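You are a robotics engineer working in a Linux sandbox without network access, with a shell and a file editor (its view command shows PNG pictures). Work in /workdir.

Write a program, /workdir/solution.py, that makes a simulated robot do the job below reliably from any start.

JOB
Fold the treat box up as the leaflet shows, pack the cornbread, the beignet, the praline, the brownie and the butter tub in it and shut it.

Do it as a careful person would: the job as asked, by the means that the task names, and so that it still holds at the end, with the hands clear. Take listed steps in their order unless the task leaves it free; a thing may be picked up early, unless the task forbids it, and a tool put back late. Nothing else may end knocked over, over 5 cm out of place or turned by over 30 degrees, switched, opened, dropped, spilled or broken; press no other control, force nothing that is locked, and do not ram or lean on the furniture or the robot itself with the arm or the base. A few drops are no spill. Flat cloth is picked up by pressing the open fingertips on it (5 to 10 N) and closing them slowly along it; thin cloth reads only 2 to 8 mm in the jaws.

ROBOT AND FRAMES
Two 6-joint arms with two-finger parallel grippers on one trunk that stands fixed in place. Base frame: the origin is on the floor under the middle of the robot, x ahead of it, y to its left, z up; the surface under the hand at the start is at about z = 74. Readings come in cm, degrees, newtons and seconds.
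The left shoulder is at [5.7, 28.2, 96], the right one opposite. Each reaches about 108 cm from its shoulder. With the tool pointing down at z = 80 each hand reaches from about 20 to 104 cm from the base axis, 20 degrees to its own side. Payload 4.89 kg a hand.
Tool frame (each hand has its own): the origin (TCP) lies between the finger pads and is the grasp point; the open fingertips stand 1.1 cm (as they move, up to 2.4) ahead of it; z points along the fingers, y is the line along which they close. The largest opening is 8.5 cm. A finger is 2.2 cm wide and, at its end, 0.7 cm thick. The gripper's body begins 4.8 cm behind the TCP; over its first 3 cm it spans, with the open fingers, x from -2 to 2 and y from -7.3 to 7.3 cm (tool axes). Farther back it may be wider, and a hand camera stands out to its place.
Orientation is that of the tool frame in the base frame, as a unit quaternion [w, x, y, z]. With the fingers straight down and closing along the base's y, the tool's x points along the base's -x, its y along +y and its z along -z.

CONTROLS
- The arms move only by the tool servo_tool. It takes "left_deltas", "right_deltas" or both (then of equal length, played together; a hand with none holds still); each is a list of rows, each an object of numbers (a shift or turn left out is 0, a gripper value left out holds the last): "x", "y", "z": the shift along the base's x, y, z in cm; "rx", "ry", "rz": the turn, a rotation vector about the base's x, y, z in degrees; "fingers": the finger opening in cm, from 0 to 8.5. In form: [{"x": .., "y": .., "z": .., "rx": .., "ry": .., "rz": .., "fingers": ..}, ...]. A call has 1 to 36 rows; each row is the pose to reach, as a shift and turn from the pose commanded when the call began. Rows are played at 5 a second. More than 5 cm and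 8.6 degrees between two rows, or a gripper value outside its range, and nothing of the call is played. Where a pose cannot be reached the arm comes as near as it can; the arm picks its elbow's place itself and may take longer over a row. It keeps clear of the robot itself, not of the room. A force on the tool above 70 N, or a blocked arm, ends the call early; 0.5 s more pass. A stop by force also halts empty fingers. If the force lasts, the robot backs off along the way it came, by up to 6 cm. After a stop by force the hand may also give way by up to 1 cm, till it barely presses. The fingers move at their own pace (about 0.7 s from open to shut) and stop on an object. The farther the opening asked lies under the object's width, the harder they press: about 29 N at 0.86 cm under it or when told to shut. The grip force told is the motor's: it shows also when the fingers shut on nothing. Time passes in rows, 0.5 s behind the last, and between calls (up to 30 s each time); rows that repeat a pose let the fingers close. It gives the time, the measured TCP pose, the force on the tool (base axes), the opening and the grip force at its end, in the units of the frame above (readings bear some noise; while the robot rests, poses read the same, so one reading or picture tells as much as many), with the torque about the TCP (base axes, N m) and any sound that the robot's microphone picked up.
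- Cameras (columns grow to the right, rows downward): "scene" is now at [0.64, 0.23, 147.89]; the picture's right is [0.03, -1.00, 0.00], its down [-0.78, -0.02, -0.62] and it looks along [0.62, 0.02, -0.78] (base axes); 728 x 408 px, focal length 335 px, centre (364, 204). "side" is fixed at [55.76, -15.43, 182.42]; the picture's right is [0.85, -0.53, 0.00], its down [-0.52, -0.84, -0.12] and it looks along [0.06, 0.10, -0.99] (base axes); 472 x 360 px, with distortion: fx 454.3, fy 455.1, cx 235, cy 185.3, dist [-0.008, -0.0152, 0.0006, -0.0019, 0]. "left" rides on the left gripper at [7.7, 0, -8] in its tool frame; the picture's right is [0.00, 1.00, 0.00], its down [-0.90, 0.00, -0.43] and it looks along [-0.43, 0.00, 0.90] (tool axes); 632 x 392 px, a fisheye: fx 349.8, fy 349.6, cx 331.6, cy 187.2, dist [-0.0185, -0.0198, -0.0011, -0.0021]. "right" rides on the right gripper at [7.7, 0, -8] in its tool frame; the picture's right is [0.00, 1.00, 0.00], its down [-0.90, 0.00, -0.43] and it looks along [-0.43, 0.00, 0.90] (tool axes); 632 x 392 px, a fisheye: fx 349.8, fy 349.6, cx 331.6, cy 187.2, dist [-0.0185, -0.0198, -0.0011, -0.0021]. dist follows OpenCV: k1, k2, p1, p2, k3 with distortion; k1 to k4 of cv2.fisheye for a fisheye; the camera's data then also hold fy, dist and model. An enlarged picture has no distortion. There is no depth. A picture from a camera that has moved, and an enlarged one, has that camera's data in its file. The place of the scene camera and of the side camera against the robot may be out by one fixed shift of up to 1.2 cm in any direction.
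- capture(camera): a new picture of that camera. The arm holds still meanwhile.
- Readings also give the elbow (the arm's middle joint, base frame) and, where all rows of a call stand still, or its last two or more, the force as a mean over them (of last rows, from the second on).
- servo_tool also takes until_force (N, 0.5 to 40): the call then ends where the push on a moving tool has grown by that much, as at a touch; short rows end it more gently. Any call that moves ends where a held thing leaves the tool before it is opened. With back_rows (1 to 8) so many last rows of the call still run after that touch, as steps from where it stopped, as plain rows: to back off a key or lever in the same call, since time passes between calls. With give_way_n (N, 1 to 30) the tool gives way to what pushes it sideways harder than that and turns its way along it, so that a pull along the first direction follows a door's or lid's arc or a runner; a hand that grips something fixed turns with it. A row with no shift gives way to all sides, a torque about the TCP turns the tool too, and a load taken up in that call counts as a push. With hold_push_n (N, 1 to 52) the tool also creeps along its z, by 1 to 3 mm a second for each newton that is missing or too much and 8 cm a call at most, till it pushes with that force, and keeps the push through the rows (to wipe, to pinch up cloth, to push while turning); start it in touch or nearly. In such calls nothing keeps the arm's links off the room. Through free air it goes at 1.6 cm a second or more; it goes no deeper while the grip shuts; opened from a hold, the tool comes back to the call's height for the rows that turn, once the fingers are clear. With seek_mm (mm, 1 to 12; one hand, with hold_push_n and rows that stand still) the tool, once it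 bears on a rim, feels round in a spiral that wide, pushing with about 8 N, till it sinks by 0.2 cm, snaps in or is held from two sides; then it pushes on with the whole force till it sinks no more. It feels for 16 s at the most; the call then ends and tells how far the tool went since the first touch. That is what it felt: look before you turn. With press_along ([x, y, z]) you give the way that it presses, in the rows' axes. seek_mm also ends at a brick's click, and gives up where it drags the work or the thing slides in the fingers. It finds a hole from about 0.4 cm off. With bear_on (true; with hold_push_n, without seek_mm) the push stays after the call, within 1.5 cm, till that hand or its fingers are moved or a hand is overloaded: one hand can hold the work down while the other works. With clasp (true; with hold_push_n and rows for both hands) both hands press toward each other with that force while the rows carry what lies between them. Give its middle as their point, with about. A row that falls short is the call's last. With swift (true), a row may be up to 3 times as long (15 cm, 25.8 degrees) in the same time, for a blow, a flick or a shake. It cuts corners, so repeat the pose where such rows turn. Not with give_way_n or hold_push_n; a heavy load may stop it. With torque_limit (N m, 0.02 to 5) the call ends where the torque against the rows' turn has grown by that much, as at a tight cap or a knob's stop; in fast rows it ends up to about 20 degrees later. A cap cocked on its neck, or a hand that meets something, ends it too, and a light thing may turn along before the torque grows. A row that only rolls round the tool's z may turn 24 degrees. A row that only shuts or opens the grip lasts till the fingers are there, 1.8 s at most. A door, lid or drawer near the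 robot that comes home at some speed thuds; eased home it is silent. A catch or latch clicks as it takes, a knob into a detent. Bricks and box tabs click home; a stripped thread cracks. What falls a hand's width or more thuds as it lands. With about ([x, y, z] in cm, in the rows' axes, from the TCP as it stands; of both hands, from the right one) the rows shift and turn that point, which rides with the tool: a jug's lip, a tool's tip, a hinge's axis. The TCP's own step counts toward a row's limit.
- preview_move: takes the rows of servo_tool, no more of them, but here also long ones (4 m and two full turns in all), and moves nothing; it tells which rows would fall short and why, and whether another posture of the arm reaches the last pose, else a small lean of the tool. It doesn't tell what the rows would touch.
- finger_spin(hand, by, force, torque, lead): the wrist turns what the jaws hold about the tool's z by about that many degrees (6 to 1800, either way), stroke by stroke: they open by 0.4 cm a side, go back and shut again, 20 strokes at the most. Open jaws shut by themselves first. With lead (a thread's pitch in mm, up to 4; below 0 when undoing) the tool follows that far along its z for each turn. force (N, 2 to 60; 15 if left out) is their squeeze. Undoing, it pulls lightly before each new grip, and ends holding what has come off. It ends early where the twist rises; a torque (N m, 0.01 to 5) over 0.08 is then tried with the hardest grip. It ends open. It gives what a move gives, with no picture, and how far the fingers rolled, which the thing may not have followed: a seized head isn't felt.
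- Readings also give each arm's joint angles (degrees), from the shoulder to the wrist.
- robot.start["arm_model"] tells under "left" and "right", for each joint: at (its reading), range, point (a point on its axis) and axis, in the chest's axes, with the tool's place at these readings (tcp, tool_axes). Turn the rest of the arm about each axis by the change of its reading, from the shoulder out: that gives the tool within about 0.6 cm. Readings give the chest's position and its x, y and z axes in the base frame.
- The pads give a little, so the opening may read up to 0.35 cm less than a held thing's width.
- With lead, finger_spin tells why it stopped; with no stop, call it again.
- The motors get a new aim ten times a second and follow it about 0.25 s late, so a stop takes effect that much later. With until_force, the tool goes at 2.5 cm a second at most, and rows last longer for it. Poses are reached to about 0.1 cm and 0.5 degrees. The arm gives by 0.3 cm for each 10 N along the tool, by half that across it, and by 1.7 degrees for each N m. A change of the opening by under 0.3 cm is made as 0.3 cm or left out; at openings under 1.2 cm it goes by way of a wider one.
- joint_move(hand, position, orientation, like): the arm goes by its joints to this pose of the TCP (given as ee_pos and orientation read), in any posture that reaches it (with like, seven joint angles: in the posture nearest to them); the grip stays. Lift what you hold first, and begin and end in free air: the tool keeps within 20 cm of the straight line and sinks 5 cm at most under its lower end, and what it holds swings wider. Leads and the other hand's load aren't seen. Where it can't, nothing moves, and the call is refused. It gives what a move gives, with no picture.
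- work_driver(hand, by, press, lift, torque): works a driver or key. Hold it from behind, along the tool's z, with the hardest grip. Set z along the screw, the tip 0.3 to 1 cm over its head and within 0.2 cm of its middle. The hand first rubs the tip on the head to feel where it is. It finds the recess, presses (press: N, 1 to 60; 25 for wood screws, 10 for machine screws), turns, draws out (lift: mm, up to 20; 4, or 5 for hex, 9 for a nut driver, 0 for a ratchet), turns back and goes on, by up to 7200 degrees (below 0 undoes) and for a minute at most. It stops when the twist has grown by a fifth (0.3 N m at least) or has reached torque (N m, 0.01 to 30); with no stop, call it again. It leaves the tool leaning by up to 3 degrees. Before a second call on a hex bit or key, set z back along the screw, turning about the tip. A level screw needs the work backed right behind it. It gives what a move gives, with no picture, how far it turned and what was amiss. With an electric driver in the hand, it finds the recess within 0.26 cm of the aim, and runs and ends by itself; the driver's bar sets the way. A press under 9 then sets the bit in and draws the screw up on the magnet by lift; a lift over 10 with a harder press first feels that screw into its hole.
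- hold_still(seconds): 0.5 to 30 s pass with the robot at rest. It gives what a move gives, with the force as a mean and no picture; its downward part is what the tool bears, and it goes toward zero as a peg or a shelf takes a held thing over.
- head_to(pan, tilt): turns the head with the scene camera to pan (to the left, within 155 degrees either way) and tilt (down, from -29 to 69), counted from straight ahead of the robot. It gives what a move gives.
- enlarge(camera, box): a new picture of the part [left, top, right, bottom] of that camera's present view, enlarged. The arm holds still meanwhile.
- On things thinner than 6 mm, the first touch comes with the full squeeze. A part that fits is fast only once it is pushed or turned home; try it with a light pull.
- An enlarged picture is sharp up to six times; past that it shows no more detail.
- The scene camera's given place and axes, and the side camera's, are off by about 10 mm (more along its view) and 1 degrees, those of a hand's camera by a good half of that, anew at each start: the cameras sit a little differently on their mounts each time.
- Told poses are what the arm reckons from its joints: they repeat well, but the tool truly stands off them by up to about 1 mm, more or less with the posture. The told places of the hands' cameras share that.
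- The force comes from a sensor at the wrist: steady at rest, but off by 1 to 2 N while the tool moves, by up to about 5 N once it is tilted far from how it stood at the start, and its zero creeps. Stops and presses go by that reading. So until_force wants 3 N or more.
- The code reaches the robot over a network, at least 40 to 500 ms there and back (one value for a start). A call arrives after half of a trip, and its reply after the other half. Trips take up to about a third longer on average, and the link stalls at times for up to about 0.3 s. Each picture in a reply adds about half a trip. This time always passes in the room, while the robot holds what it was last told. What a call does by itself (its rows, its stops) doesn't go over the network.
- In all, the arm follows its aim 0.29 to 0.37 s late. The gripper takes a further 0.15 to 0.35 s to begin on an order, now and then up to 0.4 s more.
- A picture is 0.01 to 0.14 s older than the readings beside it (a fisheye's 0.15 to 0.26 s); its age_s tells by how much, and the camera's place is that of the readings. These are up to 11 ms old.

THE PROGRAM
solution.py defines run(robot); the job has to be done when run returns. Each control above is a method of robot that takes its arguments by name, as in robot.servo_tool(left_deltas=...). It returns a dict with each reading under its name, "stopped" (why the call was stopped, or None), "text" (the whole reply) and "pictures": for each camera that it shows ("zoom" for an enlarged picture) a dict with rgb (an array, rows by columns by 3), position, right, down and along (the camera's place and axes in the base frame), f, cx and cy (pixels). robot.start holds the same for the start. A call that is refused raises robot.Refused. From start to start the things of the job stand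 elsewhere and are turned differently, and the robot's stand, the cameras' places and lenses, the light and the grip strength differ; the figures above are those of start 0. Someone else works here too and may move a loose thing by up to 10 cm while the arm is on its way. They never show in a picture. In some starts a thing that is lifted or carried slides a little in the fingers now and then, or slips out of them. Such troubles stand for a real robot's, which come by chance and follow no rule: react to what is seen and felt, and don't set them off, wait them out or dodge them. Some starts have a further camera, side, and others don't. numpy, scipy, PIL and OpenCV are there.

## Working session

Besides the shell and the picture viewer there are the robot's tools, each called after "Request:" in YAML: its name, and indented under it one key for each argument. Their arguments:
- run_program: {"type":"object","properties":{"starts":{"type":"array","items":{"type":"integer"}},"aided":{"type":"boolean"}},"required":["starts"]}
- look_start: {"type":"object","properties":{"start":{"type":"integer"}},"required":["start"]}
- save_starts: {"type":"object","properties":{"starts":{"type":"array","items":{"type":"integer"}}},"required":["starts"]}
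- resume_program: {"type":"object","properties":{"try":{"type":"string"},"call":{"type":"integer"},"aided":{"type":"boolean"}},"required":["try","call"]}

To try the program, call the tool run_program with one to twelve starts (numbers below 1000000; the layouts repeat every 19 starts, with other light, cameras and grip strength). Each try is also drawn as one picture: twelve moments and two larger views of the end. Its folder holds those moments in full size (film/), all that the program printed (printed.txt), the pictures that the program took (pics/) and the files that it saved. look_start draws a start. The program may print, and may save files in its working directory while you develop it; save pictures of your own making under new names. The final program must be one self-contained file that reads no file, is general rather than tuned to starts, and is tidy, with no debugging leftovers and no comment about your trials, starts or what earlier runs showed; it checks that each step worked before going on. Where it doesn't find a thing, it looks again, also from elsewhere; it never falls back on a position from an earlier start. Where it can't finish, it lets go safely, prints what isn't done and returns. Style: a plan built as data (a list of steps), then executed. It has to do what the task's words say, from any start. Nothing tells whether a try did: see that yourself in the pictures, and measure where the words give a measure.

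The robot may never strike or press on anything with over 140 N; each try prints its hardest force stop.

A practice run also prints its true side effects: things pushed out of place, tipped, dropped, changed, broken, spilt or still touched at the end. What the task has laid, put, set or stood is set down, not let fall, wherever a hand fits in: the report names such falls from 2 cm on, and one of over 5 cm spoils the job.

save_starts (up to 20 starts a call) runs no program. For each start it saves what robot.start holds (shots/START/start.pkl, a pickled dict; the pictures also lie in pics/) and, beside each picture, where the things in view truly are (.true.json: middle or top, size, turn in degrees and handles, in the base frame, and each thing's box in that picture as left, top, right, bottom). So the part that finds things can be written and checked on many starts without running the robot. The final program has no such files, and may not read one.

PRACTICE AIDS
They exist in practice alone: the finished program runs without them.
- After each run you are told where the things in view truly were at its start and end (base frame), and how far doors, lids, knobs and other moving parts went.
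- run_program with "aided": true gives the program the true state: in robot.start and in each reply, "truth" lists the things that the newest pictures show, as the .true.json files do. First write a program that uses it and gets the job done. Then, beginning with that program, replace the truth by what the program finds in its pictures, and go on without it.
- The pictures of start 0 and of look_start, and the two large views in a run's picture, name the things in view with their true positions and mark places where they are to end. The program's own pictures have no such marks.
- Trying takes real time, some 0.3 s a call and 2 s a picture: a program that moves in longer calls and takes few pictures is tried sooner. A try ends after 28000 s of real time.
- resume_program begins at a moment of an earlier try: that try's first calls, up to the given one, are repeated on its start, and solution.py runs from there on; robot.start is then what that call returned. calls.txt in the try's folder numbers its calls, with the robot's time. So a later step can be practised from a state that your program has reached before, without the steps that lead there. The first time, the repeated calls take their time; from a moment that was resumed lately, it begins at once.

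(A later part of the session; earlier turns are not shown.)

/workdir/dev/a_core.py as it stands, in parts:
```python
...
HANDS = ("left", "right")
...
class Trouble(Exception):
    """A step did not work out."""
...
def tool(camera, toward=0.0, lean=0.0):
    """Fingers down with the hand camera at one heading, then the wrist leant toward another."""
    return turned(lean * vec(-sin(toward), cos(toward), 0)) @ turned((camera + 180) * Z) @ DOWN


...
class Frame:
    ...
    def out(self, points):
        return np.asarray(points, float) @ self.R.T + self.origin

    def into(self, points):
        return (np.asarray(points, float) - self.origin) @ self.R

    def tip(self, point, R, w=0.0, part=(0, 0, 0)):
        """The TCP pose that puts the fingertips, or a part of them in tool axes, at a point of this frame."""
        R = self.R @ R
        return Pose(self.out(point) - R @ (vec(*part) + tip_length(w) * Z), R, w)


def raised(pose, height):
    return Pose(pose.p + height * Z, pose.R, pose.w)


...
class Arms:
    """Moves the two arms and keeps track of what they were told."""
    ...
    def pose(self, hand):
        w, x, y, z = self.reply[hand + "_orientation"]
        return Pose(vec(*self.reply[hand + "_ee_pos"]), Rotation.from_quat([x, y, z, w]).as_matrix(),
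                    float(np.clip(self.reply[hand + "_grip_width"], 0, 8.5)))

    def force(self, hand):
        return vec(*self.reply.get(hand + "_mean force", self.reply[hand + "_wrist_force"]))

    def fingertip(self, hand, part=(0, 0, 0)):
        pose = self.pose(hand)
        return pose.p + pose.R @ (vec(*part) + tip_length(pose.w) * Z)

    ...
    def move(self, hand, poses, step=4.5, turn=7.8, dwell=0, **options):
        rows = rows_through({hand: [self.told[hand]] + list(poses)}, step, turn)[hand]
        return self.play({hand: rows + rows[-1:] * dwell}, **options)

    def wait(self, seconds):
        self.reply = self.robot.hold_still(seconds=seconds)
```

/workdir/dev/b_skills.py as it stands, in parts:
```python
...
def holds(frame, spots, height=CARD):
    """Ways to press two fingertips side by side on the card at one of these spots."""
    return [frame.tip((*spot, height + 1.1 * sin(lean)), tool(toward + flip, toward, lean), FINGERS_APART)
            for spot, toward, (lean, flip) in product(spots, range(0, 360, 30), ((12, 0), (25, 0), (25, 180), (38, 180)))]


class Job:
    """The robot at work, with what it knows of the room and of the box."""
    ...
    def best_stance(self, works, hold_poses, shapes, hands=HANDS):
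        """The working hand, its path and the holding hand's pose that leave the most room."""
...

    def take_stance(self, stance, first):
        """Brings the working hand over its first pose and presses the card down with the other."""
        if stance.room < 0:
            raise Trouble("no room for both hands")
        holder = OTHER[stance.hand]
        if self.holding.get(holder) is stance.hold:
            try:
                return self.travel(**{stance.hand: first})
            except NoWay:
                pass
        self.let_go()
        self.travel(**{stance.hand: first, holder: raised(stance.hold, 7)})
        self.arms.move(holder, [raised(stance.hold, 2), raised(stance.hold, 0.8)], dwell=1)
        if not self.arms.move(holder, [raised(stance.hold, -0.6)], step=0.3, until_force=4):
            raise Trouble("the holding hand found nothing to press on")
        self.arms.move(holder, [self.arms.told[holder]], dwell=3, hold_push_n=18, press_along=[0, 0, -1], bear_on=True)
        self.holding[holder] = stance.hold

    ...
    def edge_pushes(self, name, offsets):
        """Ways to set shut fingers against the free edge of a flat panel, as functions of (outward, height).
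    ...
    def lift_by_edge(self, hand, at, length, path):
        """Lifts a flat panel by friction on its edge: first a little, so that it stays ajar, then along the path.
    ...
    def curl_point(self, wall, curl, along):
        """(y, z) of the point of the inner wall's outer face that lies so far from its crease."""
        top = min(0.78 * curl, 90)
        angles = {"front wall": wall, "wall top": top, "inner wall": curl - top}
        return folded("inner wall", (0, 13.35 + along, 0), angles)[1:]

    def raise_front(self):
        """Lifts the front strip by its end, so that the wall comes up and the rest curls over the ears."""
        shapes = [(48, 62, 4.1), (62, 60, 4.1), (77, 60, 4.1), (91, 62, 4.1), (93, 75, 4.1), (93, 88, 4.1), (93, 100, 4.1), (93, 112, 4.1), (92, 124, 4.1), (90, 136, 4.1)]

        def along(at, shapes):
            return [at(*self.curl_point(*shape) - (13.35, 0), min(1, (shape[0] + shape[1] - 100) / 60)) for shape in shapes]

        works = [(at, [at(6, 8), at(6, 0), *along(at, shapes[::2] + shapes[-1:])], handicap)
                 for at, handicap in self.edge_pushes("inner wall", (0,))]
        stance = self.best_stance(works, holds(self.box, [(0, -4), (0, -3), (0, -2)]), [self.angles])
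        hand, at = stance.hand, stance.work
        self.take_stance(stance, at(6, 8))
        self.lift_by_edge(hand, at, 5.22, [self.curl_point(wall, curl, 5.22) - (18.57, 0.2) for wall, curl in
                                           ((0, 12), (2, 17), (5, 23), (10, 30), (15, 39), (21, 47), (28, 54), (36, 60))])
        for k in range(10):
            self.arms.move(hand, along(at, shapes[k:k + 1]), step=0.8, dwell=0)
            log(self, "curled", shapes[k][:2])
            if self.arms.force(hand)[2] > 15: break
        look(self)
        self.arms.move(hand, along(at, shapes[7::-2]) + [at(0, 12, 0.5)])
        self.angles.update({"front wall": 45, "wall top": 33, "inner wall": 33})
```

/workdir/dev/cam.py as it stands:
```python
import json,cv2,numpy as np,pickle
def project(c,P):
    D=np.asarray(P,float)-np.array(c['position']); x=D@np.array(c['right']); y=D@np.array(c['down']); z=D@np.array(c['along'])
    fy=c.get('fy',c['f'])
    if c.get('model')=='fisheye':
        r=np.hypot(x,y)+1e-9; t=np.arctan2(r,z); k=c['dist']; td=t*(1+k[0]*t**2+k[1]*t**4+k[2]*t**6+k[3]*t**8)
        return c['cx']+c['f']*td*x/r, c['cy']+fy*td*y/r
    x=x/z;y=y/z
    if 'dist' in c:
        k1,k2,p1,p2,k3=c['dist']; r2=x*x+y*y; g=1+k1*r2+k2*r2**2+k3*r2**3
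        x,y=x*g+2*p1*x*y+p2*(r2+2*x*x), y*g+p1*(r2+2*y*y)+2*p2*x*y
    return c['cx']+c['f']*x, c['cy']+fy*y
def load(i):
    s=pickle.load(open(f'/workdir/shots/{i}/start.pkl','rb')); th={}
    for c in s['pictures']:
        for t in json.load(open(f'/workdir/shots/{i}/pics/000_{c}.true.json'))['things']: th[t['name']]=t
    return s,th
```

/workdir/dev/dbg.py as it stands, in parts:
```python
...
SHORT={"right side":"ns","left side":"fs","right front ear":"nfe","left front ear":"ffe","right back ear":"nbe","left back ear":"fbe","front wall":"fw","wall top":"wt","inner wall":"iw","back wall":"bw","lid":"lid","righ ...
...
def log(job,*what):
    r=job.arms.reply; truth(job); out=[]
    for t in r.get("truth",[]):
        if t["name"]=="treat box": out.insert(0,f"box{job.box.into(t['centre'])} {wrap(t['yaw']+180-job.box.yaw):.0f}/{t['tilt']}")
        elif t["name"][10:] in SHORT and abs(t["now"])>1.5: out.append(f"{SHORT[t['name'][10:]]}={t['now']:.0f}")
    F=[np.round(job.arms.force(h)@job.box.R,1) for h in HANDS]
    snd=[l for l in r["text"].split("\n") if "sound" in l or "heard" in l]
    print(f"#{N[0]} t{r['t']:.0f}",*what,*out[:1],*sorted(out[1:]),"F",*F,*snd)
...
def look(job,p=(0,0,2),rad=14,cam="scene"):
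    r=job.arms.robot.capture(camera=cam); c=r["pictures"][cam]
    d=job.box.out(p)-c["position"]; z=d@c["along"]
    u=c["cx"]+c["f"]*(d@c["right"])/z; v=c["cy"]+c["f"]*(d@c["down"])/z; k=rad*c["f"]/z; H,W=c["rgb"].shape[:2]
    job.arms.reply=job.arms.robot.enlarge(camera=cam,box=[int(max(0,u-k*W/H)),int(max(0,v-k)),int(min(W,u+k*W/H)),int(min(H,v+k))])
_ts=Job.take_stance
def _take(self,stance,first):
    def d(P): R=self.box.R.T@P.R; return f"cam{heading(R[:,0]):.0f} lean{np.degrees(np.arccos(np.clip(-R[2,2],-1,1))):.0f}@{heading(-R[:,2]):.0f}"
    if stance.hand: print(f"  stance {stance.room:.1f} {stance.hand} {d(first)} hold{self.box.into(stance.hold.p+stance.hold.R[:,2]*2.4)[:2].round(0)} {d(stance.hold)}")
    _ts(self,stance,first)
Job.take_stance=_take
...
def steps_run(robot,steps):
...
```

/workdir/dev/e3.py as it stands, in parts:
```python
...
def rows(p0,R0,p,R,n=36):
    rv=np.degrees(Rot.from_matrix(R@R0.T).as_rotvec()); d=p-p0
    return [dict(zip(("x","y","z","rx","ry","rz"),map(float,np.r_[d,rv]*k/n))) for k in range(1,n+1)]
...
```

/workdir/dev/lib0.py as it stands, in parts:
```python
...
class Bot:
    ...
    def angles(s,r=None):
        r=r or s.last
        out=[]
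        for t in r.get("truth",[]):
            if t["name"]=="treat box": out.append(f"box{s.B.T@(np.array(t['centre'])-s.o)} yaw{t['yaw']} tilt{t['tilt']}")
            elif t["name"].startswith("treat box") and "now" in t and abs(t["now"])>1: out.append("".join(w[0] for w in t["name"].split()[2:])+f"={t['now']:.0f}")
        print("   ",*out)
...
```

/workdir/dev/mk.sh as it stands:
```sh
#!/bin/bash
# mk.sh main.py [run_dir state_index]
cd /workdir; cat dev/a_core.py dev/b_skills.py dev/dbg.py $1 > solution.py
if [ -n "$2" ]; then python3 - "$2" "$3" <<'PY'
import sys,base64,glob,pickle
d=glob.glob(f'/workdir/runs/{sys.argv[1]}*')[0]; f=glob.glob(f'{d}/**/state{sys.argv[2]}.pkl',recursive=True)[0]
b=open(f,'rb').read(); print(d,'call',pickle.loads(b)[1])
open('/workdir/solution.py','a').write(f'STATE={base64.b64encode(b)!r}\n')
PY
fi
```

View /tmp/a.png

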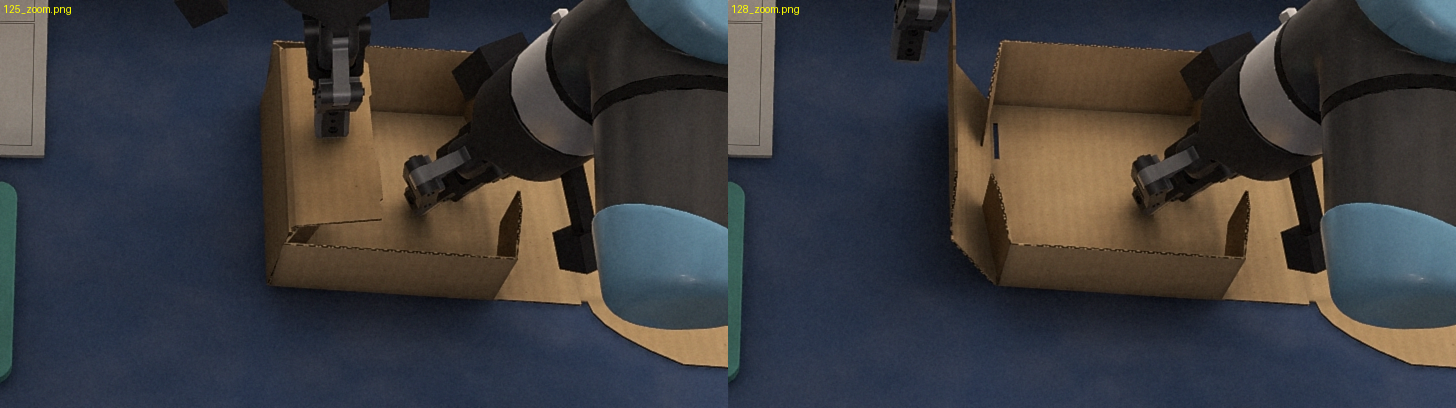

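```bash
cd /workdir; python3 - <<'E'
s=open('dev/b_skills.py').read()
a=s.index('    def raise_front(self')
s=s[:a]+'''    def raise_front(self):
        """Lifts the front strip by its end and pushes it up, so that it stays standing."""
        shapes = [(48, 62), (62, 60), (75, 58)]

        def along(at):
            return [at(*self.curl_point(wall, curl, 4.1) - (13.35, 0), (wall - 40) / 40) for wall, curl in shapes]

        works = [(at, [at(6, 8), at(6, 0), *along(at)], handicap) for at, handicap in self.edge_pushes("inner wall", (0,))]
        stance = self.best_stance(works, holds(self.box, [(0, -4), (0, -3), (0, -2)]), [self.angles])
        hand, at = stance.hand, stance.work
        self.take_stance(stance, at(6, 8))
        self.lift_by_edge(hand, at, 5.22, [self.curl_point(wall, curl, 5.22) - (18.57, 0.2) for wall, curl in
                                           ((0, 12), (2, 17), (5, 23), (10, 30), (15, 39), (21, 47), (28, 54), (36, 60))])
        self.arms.move(hand, along(at), step=1, dwell=5)
        log(self, "up")
        self.arms.move(hand, [at(2.5, 8.5, 0.8), at(4, 13, 0.8)])
        self.angles.update({"front wall": 48, "wall top": 14, "inner wall": 12})

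    def tuck_front(self):
        """Rolls the inner wall over the ears with one finger and pinches it home against the front wall.

        The other hand presses both back ears down meanwhile, which keeps the sides upright.
        """
        push = [(18, 7, 4.6), (13.5, 7.6, 4.6), (10, 8.4, 4.6), (7, 8.6, 4.6), (5.2, 7.8, 4.6), (4.3, 6.6, 4.5), (4, 5.6, 4.3)]
        pinch = [(4, 4.8, 3.9), (4.2, 3.6, 3.5), (4.9, 2.4, 2.75), (5.9, 1.5, 1.7), (7.22, 1.3, 0)]

        def jaws(camera, aside):
            def at(y, z, w):
                return self.box.tip((0, y + w / 2, z), tool(camera, 0, aside), w)
            return at

        works = [(at, [at(18, 14, 4.6)] + [at(*p) for p in push[::3] + pinch[-1:]], abs(aside) / 40)
                 for camera, aside in product((0, 180), (0, -10, 10)) for at in [jaws(camera, aside)]]
        on_ears = [self.box.tip((0, -7.8, 5.36 + 0.0), tool(camera, 90, lean), 8.5)
                   for camera, lean in product((90, -90), (0, -12, 12))]
        stance = self.best_stance(works, on_ears, [{}])
        hand, at = stance.hand, stance.work
        self.take_stance(stance, at(18, 14, 4.6))
        log(self, "held")
        self.arms.move(hand, [at(*p) for p in push[:4]], step=1.5)
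        log(self, "pushed")
        for p in push[4:] + pinch:
            self.arms.move(hand, [at(*p)], step=0.4, dwell=1)
            log(self, p)
            if self.arms.force(hand)[2] > 15: break
        self.arms.move(hand, [self.arms.told[hand]], dwell=5)
        log(self, "pinched", self.arms.pose(hand).w)
        look(self)
        self.arms.move(hand, [at(5.8, 1.5, 2.6), at(5.8, 1.5, 2.6), at(5.8, 1.5, 2.6), at(5.8, 9, 2.6)], step=2)
        self.angles.update({"front wall": 90, "wall top": 90, "inner wall": 90})
'''
open('dev/b_skills.py','w').write(s)
E
cat > dev/e5.py <<'E'
def run(robot):
    steps_run(robot,[("fold_side","far"),("fold_side","near")]+[("fold_ear",s,e) for e in ("back","front") for s in ("near","far")]+[("raise_front",),("tuck_front",)])
E
dev/mk.sh dev/e5.py; python3 dev/fake.py "[5]" | grep -v "^#" | tail -5;  dev/mk.sh dev/e5.py 028 6
```

```text
== 6 raise_front [] at call 55
  stance 2.0 left cam-90 lean13@-90 hold[-0. -4.] cam-150 lean25@-150
== 7 tuck_front [] at call 66
  stance 2.0 left cam-0 lean0@-180 hold[-0. -8.] cam-90 lean12@-90
cpu 6.3
/workdir/runs/028_start5 call 67
```

Request:
resume_program:
  try: "028_start5"
  call: 67
  aided: true

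```text
start 5: the program ran to its end; ended at 276 s after 59 calls; force stops 0; side effects: treat box right back ear is still touched; treat box left back ear is still touched; picture: runs/029_start5/film.png
truly, at the start (base frame, cm): treat box middle [68.9, -23.1, 74.1], turned 178.0 degrees; cornbread middle [57.0, 21.4, 75.9], turned -86.0 degrees; treat box inside top [68.9, -23.2, 74.2], turned 178.0 degrees; beignet middle [57.0, 5.4, 76.0], turned -87.0 degrees; praline middle [65.2, 17.3, 75.7], turned -70.0 degrees; brownie middle [57.0, 13.4, 75.8], turned -96.0 degrees; butter tub middle [65.2, 9.3, 75.9], turned -90.0 degrees; treat box right side middle [57.6, -22.6, 74.1], turned to -0.0 degrees (shut 90.0, open 0.0); treat box right front ear middle [58.0, -12.5, 74.1], turned to -0.0 degrees (shut 90.0, open 0.0); treat box right back ear middle [57.2, -32.7, 74.1], turned to 0.0 degrees (shut 90.0, open 0.0); treat box front wall middle [69.3, -12.9, 74.1], turned to -0.0 degrees (shut 90.0, open 0.0); box leaflet middle [81.9, 20.5, 87.3], turned -90.0 degrees; treat box wall top middle [69.4, -10.0, 74.1], turned to -0.0 degrees (shut 90.0, open 0.0); treat box inner wall middle [69.5, -7.1, 74.1], turned to -0.0 degrees (shut 90.0, open 0.0); treat box back wall middle [68.5, -33.3, 74.1], turned to -0.0 degrees (shut 90.0, open 0.0); teal cutting board middle [61.0, 13.4, 74.4], turned -90.0 degrees
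truly, at the end (base frame, cm): treat box middle [69.5, -23.5, 74.1], turned 177.0 degrees; cornbread middle [57.0, 21.4, 75.9], turned -86.0 degrees; treat box inside top [69.5, -23.6, 74.2], turned 177.0 degrees; beignet middle [57.0, 5.4, 76.0], turned -87.0 degrees; praline middle [65.2, 17.3, 75.7], turned -70.0 degrees; brownie middle [57.0, 13.4, 75.8], turned -96.0 degrees; butter tub middle [65.2, 9.3, 75.9], turned -90.0 degrees; treat box back wall middle [68.9, -33.6, 74.1], turned to 0.1 degrees (shut 90.0, open 0.0); treat box left back ear middle [74.7, -31.4, 76.7], turned to 82.0 degrees (shut 90.0, open 0.0); treat box right back ear middle [63.3, -30.8, 76.7], turned to 80.6 degrees (shut 90.0, open 0.0); treat box right front ear middle [64.3, -15.4, 76.7], turned to 80.0 degrees (shut 90.0, open 0.0); treat box left front ear middle [75.5, -16.0, 76.7], turned to 79.5 degrees (shut 90.0, open 0.0); treat box front wall middle [70.0, -13.3, 74.1], turned to 0.0 degrees (shut 90.0, open 0.0); treat box left side middle [78.0, -24.0, 76.8], turned to 91.5 degrees (shut 90.0, open 0.0); treat box right side middle [60.9, -23.0, 76.8], turned to 91.5 degrees (shut 90.0, open 0.0); treat box lid middle [68.3, -43.4, 74.1], turned to -0.1 degrees (shut 90.0, open 0.0)
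truly, parts that move: treat box right side turns from 90 (shut) to 0 (open) degrees: -0 at the start, -0 to 151.1 on the way, 91.5 at the end; treat box right front ear turns from 90 (shut) to 0 (open) degrees: -0 at the start, -31.7 to 146.1 on the way, 80 at the end; treat box right back ear turns from 90 (shut) to 0 (open) degrees: 0 at the start, -31.6 to 143.6 on the way, 80.6 at the end; treat box front wall turns from 90 (shut) to 0 (open) degrees: -0 at the start, -0.1 to 76.2 on the way, 0 at the end; treat box wall top turns from 90 (shut) to 0 (open) degrees: -0 at the start, -0.1 to 36.5 on the way, 17.2 at the end; treat box inner wall turns from 90 (shut) to 0 (open) degrees: -0 at the start, -0 to 18.7 on the way, 6.6 at the end; treat box back wall turns from 90 (shut) to 0 (open) degrees: -0 at the start, -0 to 1.5 on the way, 0.1 at the end; treat box left side turns from 90 (shut) to 0 (open) degrees: -0 at the start, -0 to 155.6 on the way, 91.5 at the end
== 6 raise_front [] at call 67
  stance 2.0 left cam-90 lean13@-90 hold[-0. -4.] cam-150 lean25@-150
#93 t218 lifted box[ 0.11 -0.09  0.1 ] 0/0 fbe=82 ffe=74 fs=83 nbe=81 nfe=76 ns=83 wt=4 F [0.7 0.7 0.4] [-3.  -1.1 17.2]
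#103 t235 lifted box[ 0.21 -0.19  0.1 ] 0/0 fbe=82 ffe=77 fw=41 iw=19 nbe=81 nfe=77 ns=81 wt=36 F [0.4 2.  0.7] [-1.3 -1.4 17. ]
#104 t238 up box[ 0.21 -0.19  0.1 ] 0/0 fbe=82 ffe=86 fw=76 iw=16 nbe=81 nfe=86 ns=78 wt=36 F [0.3 1.6 1.6] [-1.1 -1.4 18.7]
#105 t240 done box[ 0.21 -0.19  0.1 ] 0/0 fbe=82 fs=78 fw=36 iw=7 nbe=81 nfe=76 ns=78 wt=17 F [ 0.4  0.8 -0.4] [-1.3 -1.3 19.1]
== 7 tuck_front [] at call 105
  stance 2.0 left cam-0 lean0@-180 hold[-0. -8.] cam-90 lean12@-90
#111 t255 held box[0.1  0.01 0.3 ] 0/1 fbe=82 fs=91 iw=7 nbe=80 ns=91 wt=17 F [-0.6  0.5  0.1] [-0.3 -0.4  5.8]
#112 t258 pushed box[0.1  0.01 0.1 ] 0/0 fbe=82 ffe=80 fs=92 iw=7 nbe=80 nfe=80 wt=17 F [-0.1  0.3  0.6] [ 0.6 -1.3 15. ]
#113 t260 (5.2, 7.8, 4.6) box[0.1  0.01 0.1 ] 0/0 fbe=82 ffe=80 fs=92 iw=7 nbe=80 nfe=80 wt=17 F [-0.8  1.1  0.6] [ 0.6 -2.  14.7]
#114 t262 (4.3, 6.6, 4.5) box[0.1  0.01 0.1 ] 0/0 fbe=82 ffe=80 fs=92 iw=7 nbe=80 nfe=80 wt=17 F [-0.5  1.2  0.8] [ 0.6 -1.9 14.9]
#115 t264 (4, 5.6, 4.3) box[0.1  0.01 0.1 ] 0/0 fbe=82 ffe=80 iw=7 nbe=80 nfe=80 ns=92 wt=17 F [-0.8  1.4  0.1] [ 0.6 -1.8 14.5]
#116 t266 (4, 4.8, 3.9) box[0.1  0.01 0.1 ] 0/0 fbe=82 ffe=80 iw=7 nbe=80 nfe=80 ns=92 wt=17 F [-0.3  0.9  0.1] [ 0.8 -1.8 14.4]
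#117 t267 (4.2, 3.6, 3.5) box[0.1  0.01 0.1 ] 0/0 fbe=82 ffe=80 iw=7 nbe=80 nfe=80 ns=92 wt=17 F [0.2 1.3 0.9] [ 0.5 -1.8 14.4]
#118 t269 (4.9, 2.4, 2.75) box[0.1  0.01 0.1 ] 0/0 fbe=82 ffe=80 iw=7 nbe=81 nfe=80 ns=92 wt=17 F [-0.2 -0.2  0.4] [ 0.5 -1.7 14.4]
#119 t270 (5.9, 1.5, 1.7) box[0.1  0.01 0.1 ] 0/0 fbe=82 ffe=80 iw=7 nbe=81 nfe=80 ns=92 wt=17 F [ 0.2 -0.1  0.7] [ 0.6 -1.5 14.1]
#120 t271 (7.22, 1.3, 0) box[0.1  0.01 0.1 ] 0/0 fbe=82 ffe=80 iw=7 nbe=81 nfe=80 ns=92 wt=17 F [0.1 0.1 0.6] [ 0.7 -1.5 14.1]
#121 t273 pinched 0.0 box[0.1  0.01 0.1 ] 0/0 fbe=82 ffe=80 iw=7 nbe=81 nfe=80 ns=92 wt=17 F [0.2 0.4 0.6] [ 0.6 -1.4 14.2]
#124 t275 done box[0.1  0.01 0.1 ] 0/0 fbe=82 ffe=80 fs=92 nbe=81 nfe=80 ns=92 F [-0.7  1.3 -0.2] [ 0.8 -1.3 13.8]
```

View /workdir/runs/029_start5/film.png

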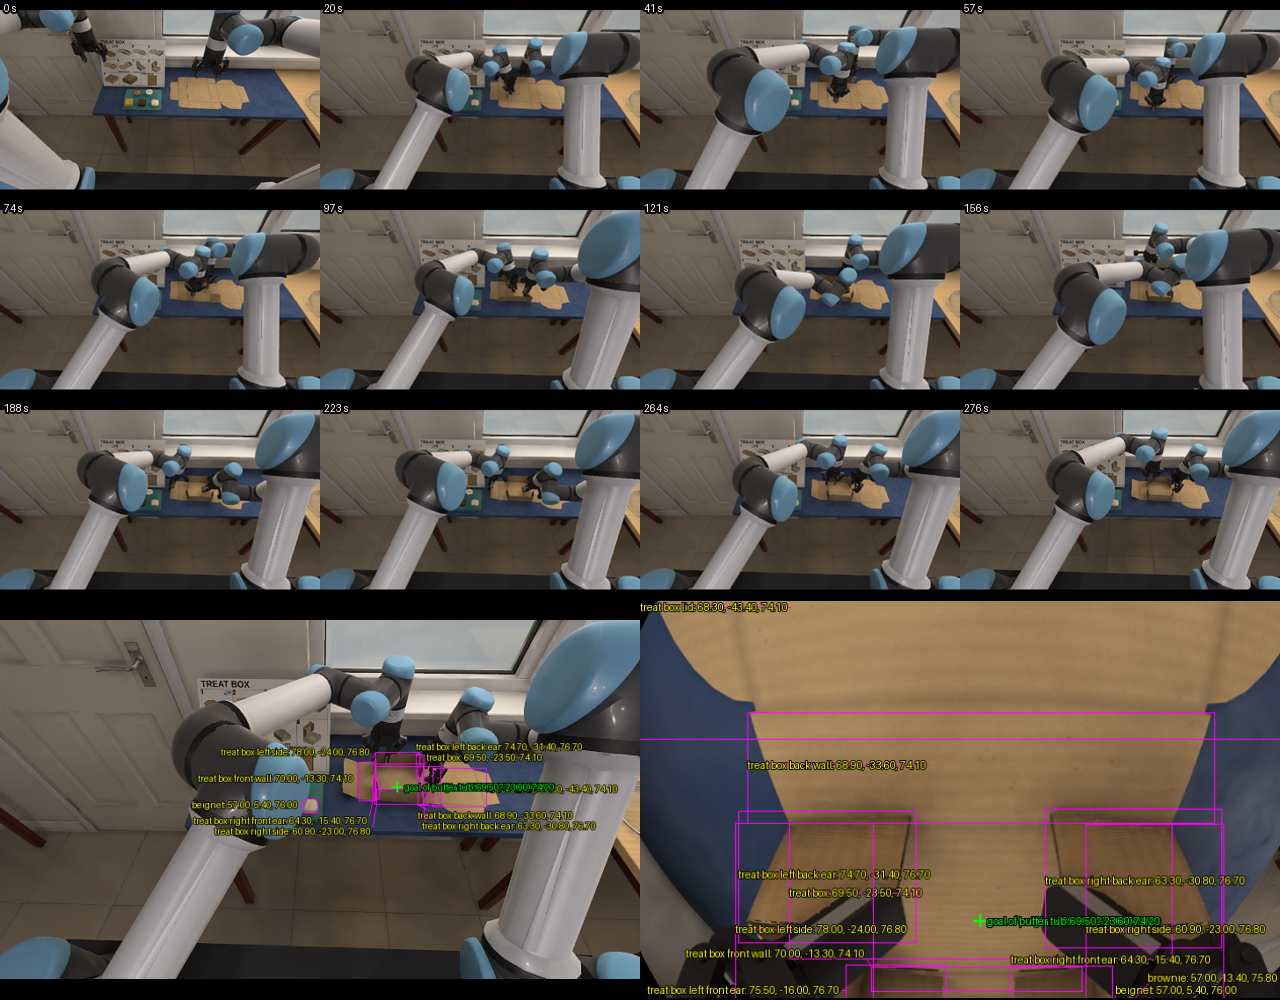

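```bash
cd /workdir; sed -n 100,115p runs/029*/calls.txt; ls runs/029*/film
```

```text
100 229.9 s servo_tool
101 231.2 s servo_tool
102 232.4 s servo_tool
103 235.1 s servo_tool
104 237.9 s servo_tool
105 239.7 s servo_tool
106 241.1 s servo_tool
107 249.7 s servo_tool
108 250.5 s servo_tool
109 252.0 s servo_tool
110 253.4 s servo_tool
111 254.9 s servo_tool
112 258.5 s servo_tool
113 260.3 s servo_tool
114 262.0 s servo_tool
115 264.0 s servo_tool
00_0s.png
01_20s.png
02_41s.png
03_57s.png
04_74s.png
05_97s.png
06_121s.png
07_156s.png
08_188s.png
09_223s.png
10_264s.png
11_276s.png
```

```bash
cd /workdir; cat > dev/e8.py <<'E'
def watch(job):
    look(job)
    for k in range(6):
        log(job,"wait"); job.arms.wait(2)
    P=Arms.play
    def pl(self,rows,**kw):
        n=max(map(len,rows.values()))
        if kw: return P(self,rows,**kw)
        for i in range(0,n,8):
            P(self,{h:r[i:i+8] for h,r in rows.items()}); log(job,[job.box.into(self.fingertip(h)) for h in HANDS])
    Arms.play=pl
    ts=Job.take_stance
    def t(self,*a):
        ts(self,*a); raise Trouble("end")
    Job.take_stance=t
    job.tuck_front()
def run(robot):
    steps_run(robot,[None]*7+[(watch,)])
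E
dev/mk.sh dev/e8.py 029 7
```

```text
/workdir/runs/029_start5 call 105
```

Request:
resume_program:
  try: "029_start5"
  call: 105
  aided: true

```text
start 5: the program crashed; ended at 240 s after 2 calls; force stops 0; side effects: treat box is still touched; picture: runs/030_start5/film.png
truly, at the start (base frame, cm): treat box middle [68.9, -23.1, 74.1], turned 178.0 degrees; cornbread middle [57.0, 21.4, 75.9], turned -86.0 degrees; treat box inside top [68.9, -23.2, 74.2], turned 178.0 degrees; beignet middle [57.0, 5.4, 76.0], turned -87.0 degrees; praline middle [65.2, 17.3, 75.7], turned -70.0 degrees; brownie middle [57.0, 13.4, 75.8], turned -96.0 degrees; butter tub middle [65.2, 9.3, 75.9], turned -90.0 degrees; treat box right side middle [57.6, -22.6, 74.1], turned to -0.0 degrees (shut 90.0, open 0.0); treat box right front ear middle [58.0, -12.5, 74.1], turned to -0.0 degrees (shut 90.0, open 0.0); treat box right back ear middle [57.2, -32.7, 74.1], turned to 0.0 degrees (shut 90.0, open 0.0); treat box front wall middle [69.3, -12.9, 74.1], turned to -0.0 degrees (shut 90.0, open 0.0); box leaflet middle [81.9, 20.5, 87.3], turned -90.0 degrees; treat box wall top middle [69.4, -10.0, 74.1], turned to -0.0 degrees (shut 90.0, open 0.0); treat box inner wall middle [69.5, -7.1, 74.1], turned to -0.0 degrees (shut 90.0, open 0.0); treat box back wall middle [68.5, -33.3, 74.1], turned to -0.0 degrees (shut 90.0, open 0.0); teal cutting board middle [61.0, 13.4, 74.4], turned -90.0 degrees
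truly, at the end (base frame, cm): treat box middle [69.4, -23.5, 74.1], turned 177.0 degrees; cornbread middle [57.0, 21.4, 75.9], turned -86.0 degrees; treat box inside top [69.4, -23.6, 74.2], turned 177.0 degrees; beignet middle [57.0, 5.4, 76.0], turned -87.0 degrees; praline middle [65.2, 17.3, 75.7], turned -70.0 degrees; brownie middle [57.0, 13.4, 75.8], turned -96.0 degrees; butter tub middle [65.2, 9.3, 75.9], turned -90.0 degrees; treat box right back ear middle [62.6, -30.8, 77.3], turned to 80.7 degrees (shut 90.0, open 0.0); treat box back wall middle [68.8, -33.6, 74.1], turned to 0.1 degrees (shut 90.0, open 0.0); treat box left back ear middle [75.3, -31.5, 77.3], turned to 82.1 degrees (shut 90.0, open 0.0); treat box right side middle [60.3, -23.0, 76.7], turned to 78.4 degrees (shut 90.0, open 0.0); treat box inner wall middle [70.2, -10.1, 80.0], turned to 6.6 degrees (shut 90.0, open 0.0); treat box left side middle [78.5, -24.0, 76.7], turned to 78.3 degrees (shut 90.0, open 0.0); treat box right front ear middle [63.5, -15.2, 77.3], turned to 75.8 degrees (shut 90.0, open 0.0); treat box wall top middle [70.1, -11.6, 77.5], turned to 17.2 degrees (shut 90.0, open 0.0); treat box front wall middle [69.9, -13.9, 75.7], turned to 36.4 degrees (shut 90.0, open 0.0)
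truly, parts that move: treat box right side turns from 90 (shut) to 0 (open) degrees: -0 at the start, -0 to 82.7 on the way, 78.4 at the end; treat box right front ear turns from 90 (shut) to 0 (open) degrees: -0 at the start, -0 to 86.2 on the way, 75.8 at the end; treat box right back ear turns from 90 (shut) to 0 (open) degrees: 0 at the start, 0 to 80.8 on the way, 80.7 at the end; treat box front wall turns from 90 (shut) to 0 (open) degrees: -0 at the start, -0.1 to 76.2 on the way, 36.4 at the end; treat box wall top turns from 90 (shut) to 0 (open) degrees: -0 at the start, -0.1 to 36.5 on the way, 17.2 at the end; treat box inner wall turns from 90 (shut) to 0 (open) degrees: -0 at the start, -0 to 18.7 on the way, 6.6 at the end; treat box back wall turns from 90 (shut) to 0 (open) degrees: -0 at the start, -0 to 0.1 on the way, 0.1 at the end; treat box left front ear turns from 90 (shut) to 0 (open) degrees: 74.6 at the start, 74.4 to 86.2 on the way, 86.2 at the end
== 7 watch [] at call 105
Traceback (most recent call last):
  File "solution.py", line 745, in run
    steps_run(robot,[None]*7+[(watch,)])
    ~~~~~~~~~^^^^^^^^^^^^^^^^^^^^^^^^^^^
  File "solution.py", line 724, in steps_run
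    try: (getattr(job,name) if isinstance(name,str) else lambda *a: name(job,*a))(*args)
         ~~~~~~~~~~~~~~~~~~~~~~~~~~~~~~~~~~~~~~~~~~~~~~~~~~~~~~~~~~~~~~~~~~~~~~~~^^^^^^^
  File "solution.py", line 724, in <lambda>
    try: (getattr(job,name) if isinstance(name,str) else lambda *a: name(job,*a))(*args)
                                                                    ~~~~^^^^^^^^
  File "solution.py", line 731, in watch
    log(job,"wait"); job.arms.wait(2)
    ~~~^^^^^^^^^^^^
  File "solution.py", line 673, in log
    F=[np.round(job.arms.force(h)@job.box.R,1) for h in HANDS]
                ~~~~~~~~~~~~~~^^^
  File "solution.py", line 301, in force
    return vec(*self.reply.get(hand + "_mean force", self.reply[hand + "_wrist_force"]))
                                                     ~~~~~~~~~~^^^^^^^^^^^^^^^^^^^^^^^
KeyError: 'left_wrist_force'
```

```bash
cd /workdir; python3 - <<'E'
d=open('dev/dbg.py').read()
d=d.replace("    job.arms.reply=job.arms.robot.enlarge(","    job.arms.robot.enlarge(")
open('dev/dbg.py','w').write(d)
E
dev/mk.sh dev/e8.py 029 7
```

```text
/workdir/runs/029_start5 call 105
```

Request:
resume_program:
  try: "029_start5"
  call: 105
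  aided: true

```text
start 5: the program ran to its end; ended at 273 s after 19 calls; force stops 0; side effects: treat box right back ear is still touched; treat box left back ear is still touched; picture: runs/031_start5/film.png
truly, at the start (base frame, cm): treat box middle [68.9, -23.1, 74.1], turned 178.0 degrees; cornbread middle [57.0, 21.4, 75.9], turned -86.0 degrees; treat box inside top [68.9, -23.2, 74.2], turned 178.0 degrees; beignet middle [57.0, 5.4, 76.0], turned -87.0 degrees; praline middle [65.2, 17.3, 75.7], turned -70.0 degrees; brownie middle [57.0, 13.4, 75.8], turned -96.0 degrees; butter tub middle [65.2, 9.3, 75.9], turned -90.0 degrees; treat box right side middle [57.6, -22.6, 74.1], turned to -0.0 degrees (shut 90.0, open 0.0); treat box right front ear middle [58.0, -12.5, 74.1], turned to -0.0 degrees (shut 90.0, open 0.0); treat box right back ear middle [57.2, -32.7, 74.1], turned to 0.0 degrees (shut 90.0, open 0.0); treat box front wall middle [69.3, -12.9, 74.1], turned to -0.0 degrees (shut 90.0, open 0.0); box leaflet middle [81.9, 20.5, 87.3], turned -90.0 degrees; treat box wall top middle [69.4, -10.0, 74.1], turned to -0.0 degrees (shut 90.0, open 0.0); treat box inner wall middle [69.5, -7.1, 74.1], turned to -0.0 degrees (shut 90.0, open 0.0); treat box back wall middle [68.5, -33.3, 74.1], turned to -0.0 degrees (shut 90.0, open 0.0); teal cutting board middle [61.0, 13.4, 74.4], turned -90.0 degrees
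truly, at the end (base frame, cm): treat box middle [69.5, -23.5, 74.3], turned 177.0 degrees; cornbread middle [57.0, 21.4, 75.9], turned -86.0 degrees; treat box inside top [69.5, -23.6, 74.4], turned 177.0 degrees; beignet middle [57.0, 5.4, 76.0], turned -87.0 degrees; praline middle [65.2, 17.3, 75.7], turned -70.0 degrees; brownie middle [57.0, 13.4, 75.8], turned -96.0 degrees; butter tub middle [65.2, 9.3, 75.9], turned -90.0 degrees; treat box back wall middle [68.9, -33.6, 74.1], turned to 1.8 degrees (shut 90.0, open 0.0); treat box left back ear middle [74.8, -31.5, 76.7], turned to 81.6 degrees (shut 90.0, open 0.0); treat box right back ear middle [63.3, -30.9, 76.7], turned to 80.4 degrees (shut 90.0, open 0.0); treat box left side middle [78.1, -24.1, 77.0], turned to 90.9 degrees (shut 90.0, open 0.0); treat box right side middle [60.9, -23.1, 77.0], turned to 90.5 degrees (shut 90.0, open 0.0); treat box lid middle [68.4, -43.4, 74.1], turned to -0.1 degrees (shut 90.0, open 0.0); treat box inner wall middle [70.4, -8.1, 77.1], turned to 6.6 degrees (shut 90.0, open 0.0); treat box wall top middle [70.3, -10.5, 75.5], turned to 17.2 degrees (shut 90.0, open 0.0); treat box left front ear middle [75.6, -16.4, 77.2], turned to 83.4 degrees (shut 90.0, open 0.0)
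truly, parts that move: treat box right side turns from 90 (shut) to 0 (open) degrees: -0 at the start, -0 to 90.5 on the way, 90.5 at the end; treat box right front ear turns from 90 (shut) to 0 (open) degrees: -0 at the start, -0 to 75.8 on the way, 75.7 at the end; treat box right back ear turns from 90 (shut) to 0 (open) degrees: 0 at the start, 0 to 80.7 on the way, 80.4 at the end; treat box front wall turns from 90 (shut) to 0 (open) degrees: -0 at the start, -0 to 36.4 on the way, 36.1 at the end; treat box wall top turns from 90 (shut) to 0 (open) degrees: -0 at the start, -0 to 17.2 on the way, 17.2 at the end; treat box inner wall turns from 90 (shut) to 0 (open) degrees: -0 at the start, -0 to 6.6 on the way, 6.6 at the end; treat box back wall turns from 90 (shut) to 0 (open) degrees: -0 at the start, -0 to 1.8 on the way, 1.8 at the end; treat box left back ear turns from 90 (shut) to 0 (open) degrees: 82.1 at the start, 81.6 to 82.1 on the way, 81.6 at the end
== 7 watch [] at call 105
#107 t240 wait box[0.  0.  0.1] 0/0 fbe=82 ffe=74 fs=78 fw=36 iw=7 nbe=81 nfe=76 ns=78 wt=17 F [ 0.4  0.8 -0.4] [-1.3 -1.3 19.1]
#108 t242 wait box[0.  0.  0.1] 0/0 fbe=82 fs=78 fw=36 iw=7 nbe=81 nfe=76 ns=78 wt=17 F [ 0.1  0.7 -0.6] [-1.1 -1.3 18.8]
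#109 t245 wait box[0.  0.  0.1] 0/0 fbe=82 fs=78 fw=36 iw=7 nbe=81 nfe=76 ns=78 wt=17 F [ 0.2  0.7 -0.6] [-1.1 -1.2 18.8]
#110 t248 wait box[0.  0.  0.1] 0/0 fbe=82 fs=78 fw=36 iw=7 nbe=81 nfe=76 ns=78 wt=17 F [ 0.1  0.7 -0.6] [-1.  -1.1 18.8]
#111 t250 wait box[0.  0.  0.1] 0/0 fbe=82 fs=78 fw=36 iw=7 nbe=81 nfe=76 ns=78 wt=17 F [ 0.1  0.7 -0.6] [-1.  -1.1 18.9]
#112 t253 wait box[0.  0.  0.1] 0/0 fbe=82 fs=78 fw=36 iw=7 nbe=81 nfe=76 ns=78 wt=17 F [ 0.1  0.8 -0.6] [-1.  -1.1 18.9]
  stance 2.0 left cam-0 lean0@-180 hold[-0. -8.] cam-90 lean12@-90
#114 t257 [array([-0.28, 18.71, 13.08]), array([-0.29, -3.78,  7.13])] box[0.  0.  0.1] 0/0 fbe=82 ffe=74 fs=78 iw=7 nbe=81 nfe=76 ns=78 wt=17 F [0.8 0.4 0.2] [ 0.3  0.3 -0.2]
#115 t259 [array([-0.24, 19.11, 13.2 ]), array([-0.24, -4.66,  8.2 ])] box[0.  0.  0.1] 0/0 fbe=82 ffe=74 fs=78 iw=7 nbe=81 nfe=76 ns=78 wt=17 F [0.9 0.3 0.2] [-0.3 -0.2 -0.6]
#116 t262 [array([-0.14, 19.46, 13.36]), array([-0.16, -5.56,  9.28])] box[0.  0.  0.1] 0/0 fbe=82 fs=78 fw=36 iw=7 nbe=81 nfe=76 ns=78 wt=17 F [-0.3  0.7 -0.2] [ 0.3 -0.3 -0.1]
#117 t264 [array([-0.14, 19.89, 13.54]), array([-0.16, -6.5 , 10.52])] box[0.  0.  0.1] 0/0 fbe=82 fs=78 fw=36 iw=7 nbe=81 ns=78 wt=17 F [0.1 0.5 0. ] [ 0.4 -0.3 -0.3]
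#118 t267 [array([-0.02, 20.23, 13.82]), array([-0.05, -7.45, 11.88])] box[0.  0.  0.1] 0/0 fbe=82 fs=78 fw=36 iw=7 nbe=81 ns=78 wt=17 F [0.3 0.7 0.4] [ 0.5 -0.4  0.1]
#119 t268 [array([-0.03, 20.37, 13.99]), array([ 0.03, -7.8 , 12.37])] box[0.  0.  0.1] 0/0 fbe=82 fs=78 fw=36 iw=7 nbe=81 ns=78 wt=17 F [-0.4  0.4  0.3] [ 0.4 -0.2 -0.1]
#120 t270 [array([-0.03, 20.38, 13.99]), array([ 0.01, -7.81,  6.14])] box[0.  0.  0.1] 0/0 fbe=82 fs=78 iw=7 nbe=81 ns=78 wt=17 F [-0.2  0.2  0.5] [ 0.3 -0.6  0.3]
#122 t273 TROUBLE end box[0.1  0.01 0.3 ] 0/2 bw=2 fbe=82 ffe=83 fs=91 iw=7 nbe=80 ns=90 wt=17 F [-0.2  0.5  0.7] [ 0.5 -0.8  6.2]
```

```bash
cd /workdir; python3 - <<'E'
s=open('dev/b_skills.py').read()
s=s.replace('''        if not self.arms.move(holder, [raised(stance.hold, -0.6)], step=0.3, until_force=4):
            raise Trouble("the holding hand found nothing to press on")
        self.arms.move(holder, [self.arms.told[holder]], dwell=3, hold_push_n=18, press_along=[0, 0, -1], bear_on=True)
''','''        if not self.arms.move(holder, [raised(stance.hold, -0.9)], step=pace, until_force=6):
            raise Trouble("the holding hand found nothing to press on")
        log(self, "touch")
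        self.arms.move(holder, [raised(self.arms.told[holder], -0.03 * (push - 6))], step=pace / 2, dwell=2)
''').replace("def take_stance(self, stance, first):","def take_stance(self, stance, first, push=19, pace=0.2):")
s=s.replace("self.take_stance(stance, at(18, 14, 4.6))","self.take_stance(stance, at(18, 14, 4.6), 12, 0.06)")
open('dev/b_skills.py','w').write(s)
d=open('dev/dbg.py').read()
d=d.replace("def _take(self,stance,first):","def _take(self,stance,*a):\n    first=a[0]").replace("_ts(self,stance,first)","_ts(self,stance,*a)")
d=d.replace('''elif t["name"][10:] in SHORT and abs(t["now"])>1.5: out.append(f"{SHORT[t['name'][10:]]}={t['now']:.0f}")''','''elif t["name"][10:] in SHORT and abs(t["now"]-LAST.get(t["name"],0))>1.2: out.append(f"{SHORT[t['name'][10:]]}={t['now']:.0f}"); LAST[t["name"]]=t["now"]''').replace("SEEN={}","SEEN={}; LAST={}")
open('dev/dbg.py','w').write(d)
E
dev/mk.sh dev/e5.py; python3 dev/fake.py "[5]" | grep -v "^#" | tail -2;  dev/mk.sh dev/e5.py 029 7
```

```text
  stance 2.0 left cam-0 lean0@-180 hold[-0. -8.] cam-90 lean12@-90
cpu 6.0
/workdir/runs/029_start5 call 105
```

Request:
resume_program:
  try: "029_start5"
  call: 105
  aided: true

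```text
start 5: the program ran to its end; ended at 259 s after 7 calls; force stops 0; side effects: treat box right back ear is still touched; treat box left back ear is still touched; picture: runs/032_start5/film.png
truly, at the start (base frame, cm): treat box middle [68.9, -23.1, 74.1], turned 178.0 degrees; cornbread middle [57.0, 21.4, 75.9], turned -86.0 degrees; treat box inside top [68.9, -23.2, 74.2], turned 178.0 degrees; beignet middle [57.0, 5.4, 76.0], turned -87.0 degrees; praline middle [65.2, 17.3, 75.7], turned -70.0 degrees; brownie middle [57.0, 13.4, 75.8], turned -96.0 degrees; butter tub middle [65.2, 9.3, 75.9], turned -90.0 degrees; treat box right side middle [57.6, -22.6, 74.1], turned to -0.0 degrees (shut 90.0, open 0.0); treat box right front ear middle [58.0, -12.5, 74.1], turned to -0.0 degrees (shut 90.0, open 0.0); treat box right back ear middle [57.2, -32.7, 74.1], turned to 0.0 degrees (shut 90.0, open 0.0); treat box front wall middle [69.3, -12.9, 74.1], turned to -0.0 degrees (shut 90.0, open 0.0); box leaflet middle [81.9, 20.5, 87.3], turned -90.0 degrees; treat box wall top middle [69.4, -10.0, 74.1], turned to -0.0 degrees (shut 90.0, open 0.0); treat box inner wall middle [69.5, -7.1, 74.1], turned to -0.0 degrees (shut 90.0, open 0.0); treat box back wall middle [68.5, -33.3, 74.1], turned to -0.0 degrees (shut 90.0, open 0.0); teal cutting board middle [61.0, 13.4, 74.4], turned -90.0 degrees
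truly, at the end (base frame, cm): treat box middle [69.4, -23.5, 74.1], turned 177.0 degrees; cornbread middle [57.0, 21.4, 75.9], turned -86.0 degrees; treat box inside top [69.4, -23.6, 74.2], turned 177.0 degrees; beignet middle [57.0, 5.4, 76.0], turned -87.0 degrees; praline middle [65.2, 17.3, 75.7], turned -70.0 degrees; brownie middle [57.0, 13.4, 75.8], turned -96.0 degrees; butter tub middle [65.2, 9.3, 75.9], turned -90.0 degrees; treat box back wall middle [68.8, -33.6, 74.1], turned to 0.4 degrees (shut 90.0, open 0.0); treat box left back ear middle [74.8, -31.5, 76.9], turned to 81.4 degrees (shut 90.0, open 0.0); treat box right back ear middle [63.1, -30.9, 76.9], turned to 80.2 degrees (shut 90.0, open 0.0); treat box left side middle [78.1, -24.0, 76.9], turned to 87.8 degrees (shut 90.0, open 0.0); treat box right side middle [60.7, -23.0, 76.9], turned to 88.1 degrees (shut 90.0, open 0.0); treat box lid middle [68.3, -43.4, 74.1], turned to -0.0 degrees (shut 90.0, open 0.0); treat box inner wall middle [70.3, -8.3, 77.5], turned to 6.6 degrees (shut 90.0, open 0.0); treat box wall top middle [70.2, -10.6, 75.7], turned to 17.2 degrees (shut 90.0, open 0.0); treat box left lid wing middle [78.6, -44.4, 74.1], turned to 0.0 degrees (shut 90.0, open 0.0)
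truly, parts that move: treat box right side turns from 90 (shut) to 0 (open) degrees: -0 at the start, -0 to 88.1 on the way, 88.1 at the end; treat box right front ear turns from 90 (shut) to 0 (open) degrees: -0 at the start, -0 to 75.8 on the way, 75.7 at the end; treat box right back ear turns from 90 (shut) to 0 (open) degrees: 0 at the start, 0 to 80.7 on the way, 80.2 at the end; treat box front wall turns from 90 (shut) to 0 (open) degrees: -0 at the start, -0 to 36.4 on the way, 36.1 at the end; treat box wall top turns from 90 (shut) to 0 (open) degrees: -0 at the start, -0 to 17.2 on the way, 17.2 at the end; treat box inner wall turns from 90 (shut) to 0 (open) degrees: -0 at the start, -0 to 6.6 on the way, 6.6 at the end; treat box back wall turns from 90 (shut) to 0 (open) degrees: -0 at the start, -0 to 0.4 on the way, 0.4 at the end; treat box left back ear turns from 90 (shut) to 0 (open) degrees: 82.1 at the start, 81.4 to 82.1 on the way, 81.4 at the end
== 7 tuck_front [] at call 105
  stance 2.0 left cam-0 lean0@-180 hold[-0. -8.] cam-90 lean12@-90
#110 t258 TROUBLE the holding hand found nothing to press on box[0.  0.  0.1] 0/0 fbe=81 fs=88 iw=7 nbe=80 nfe=76 ns=88 wt=17 F [-0.4  1.3  0.7] [ 0.8 -0.6  4.8]
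```

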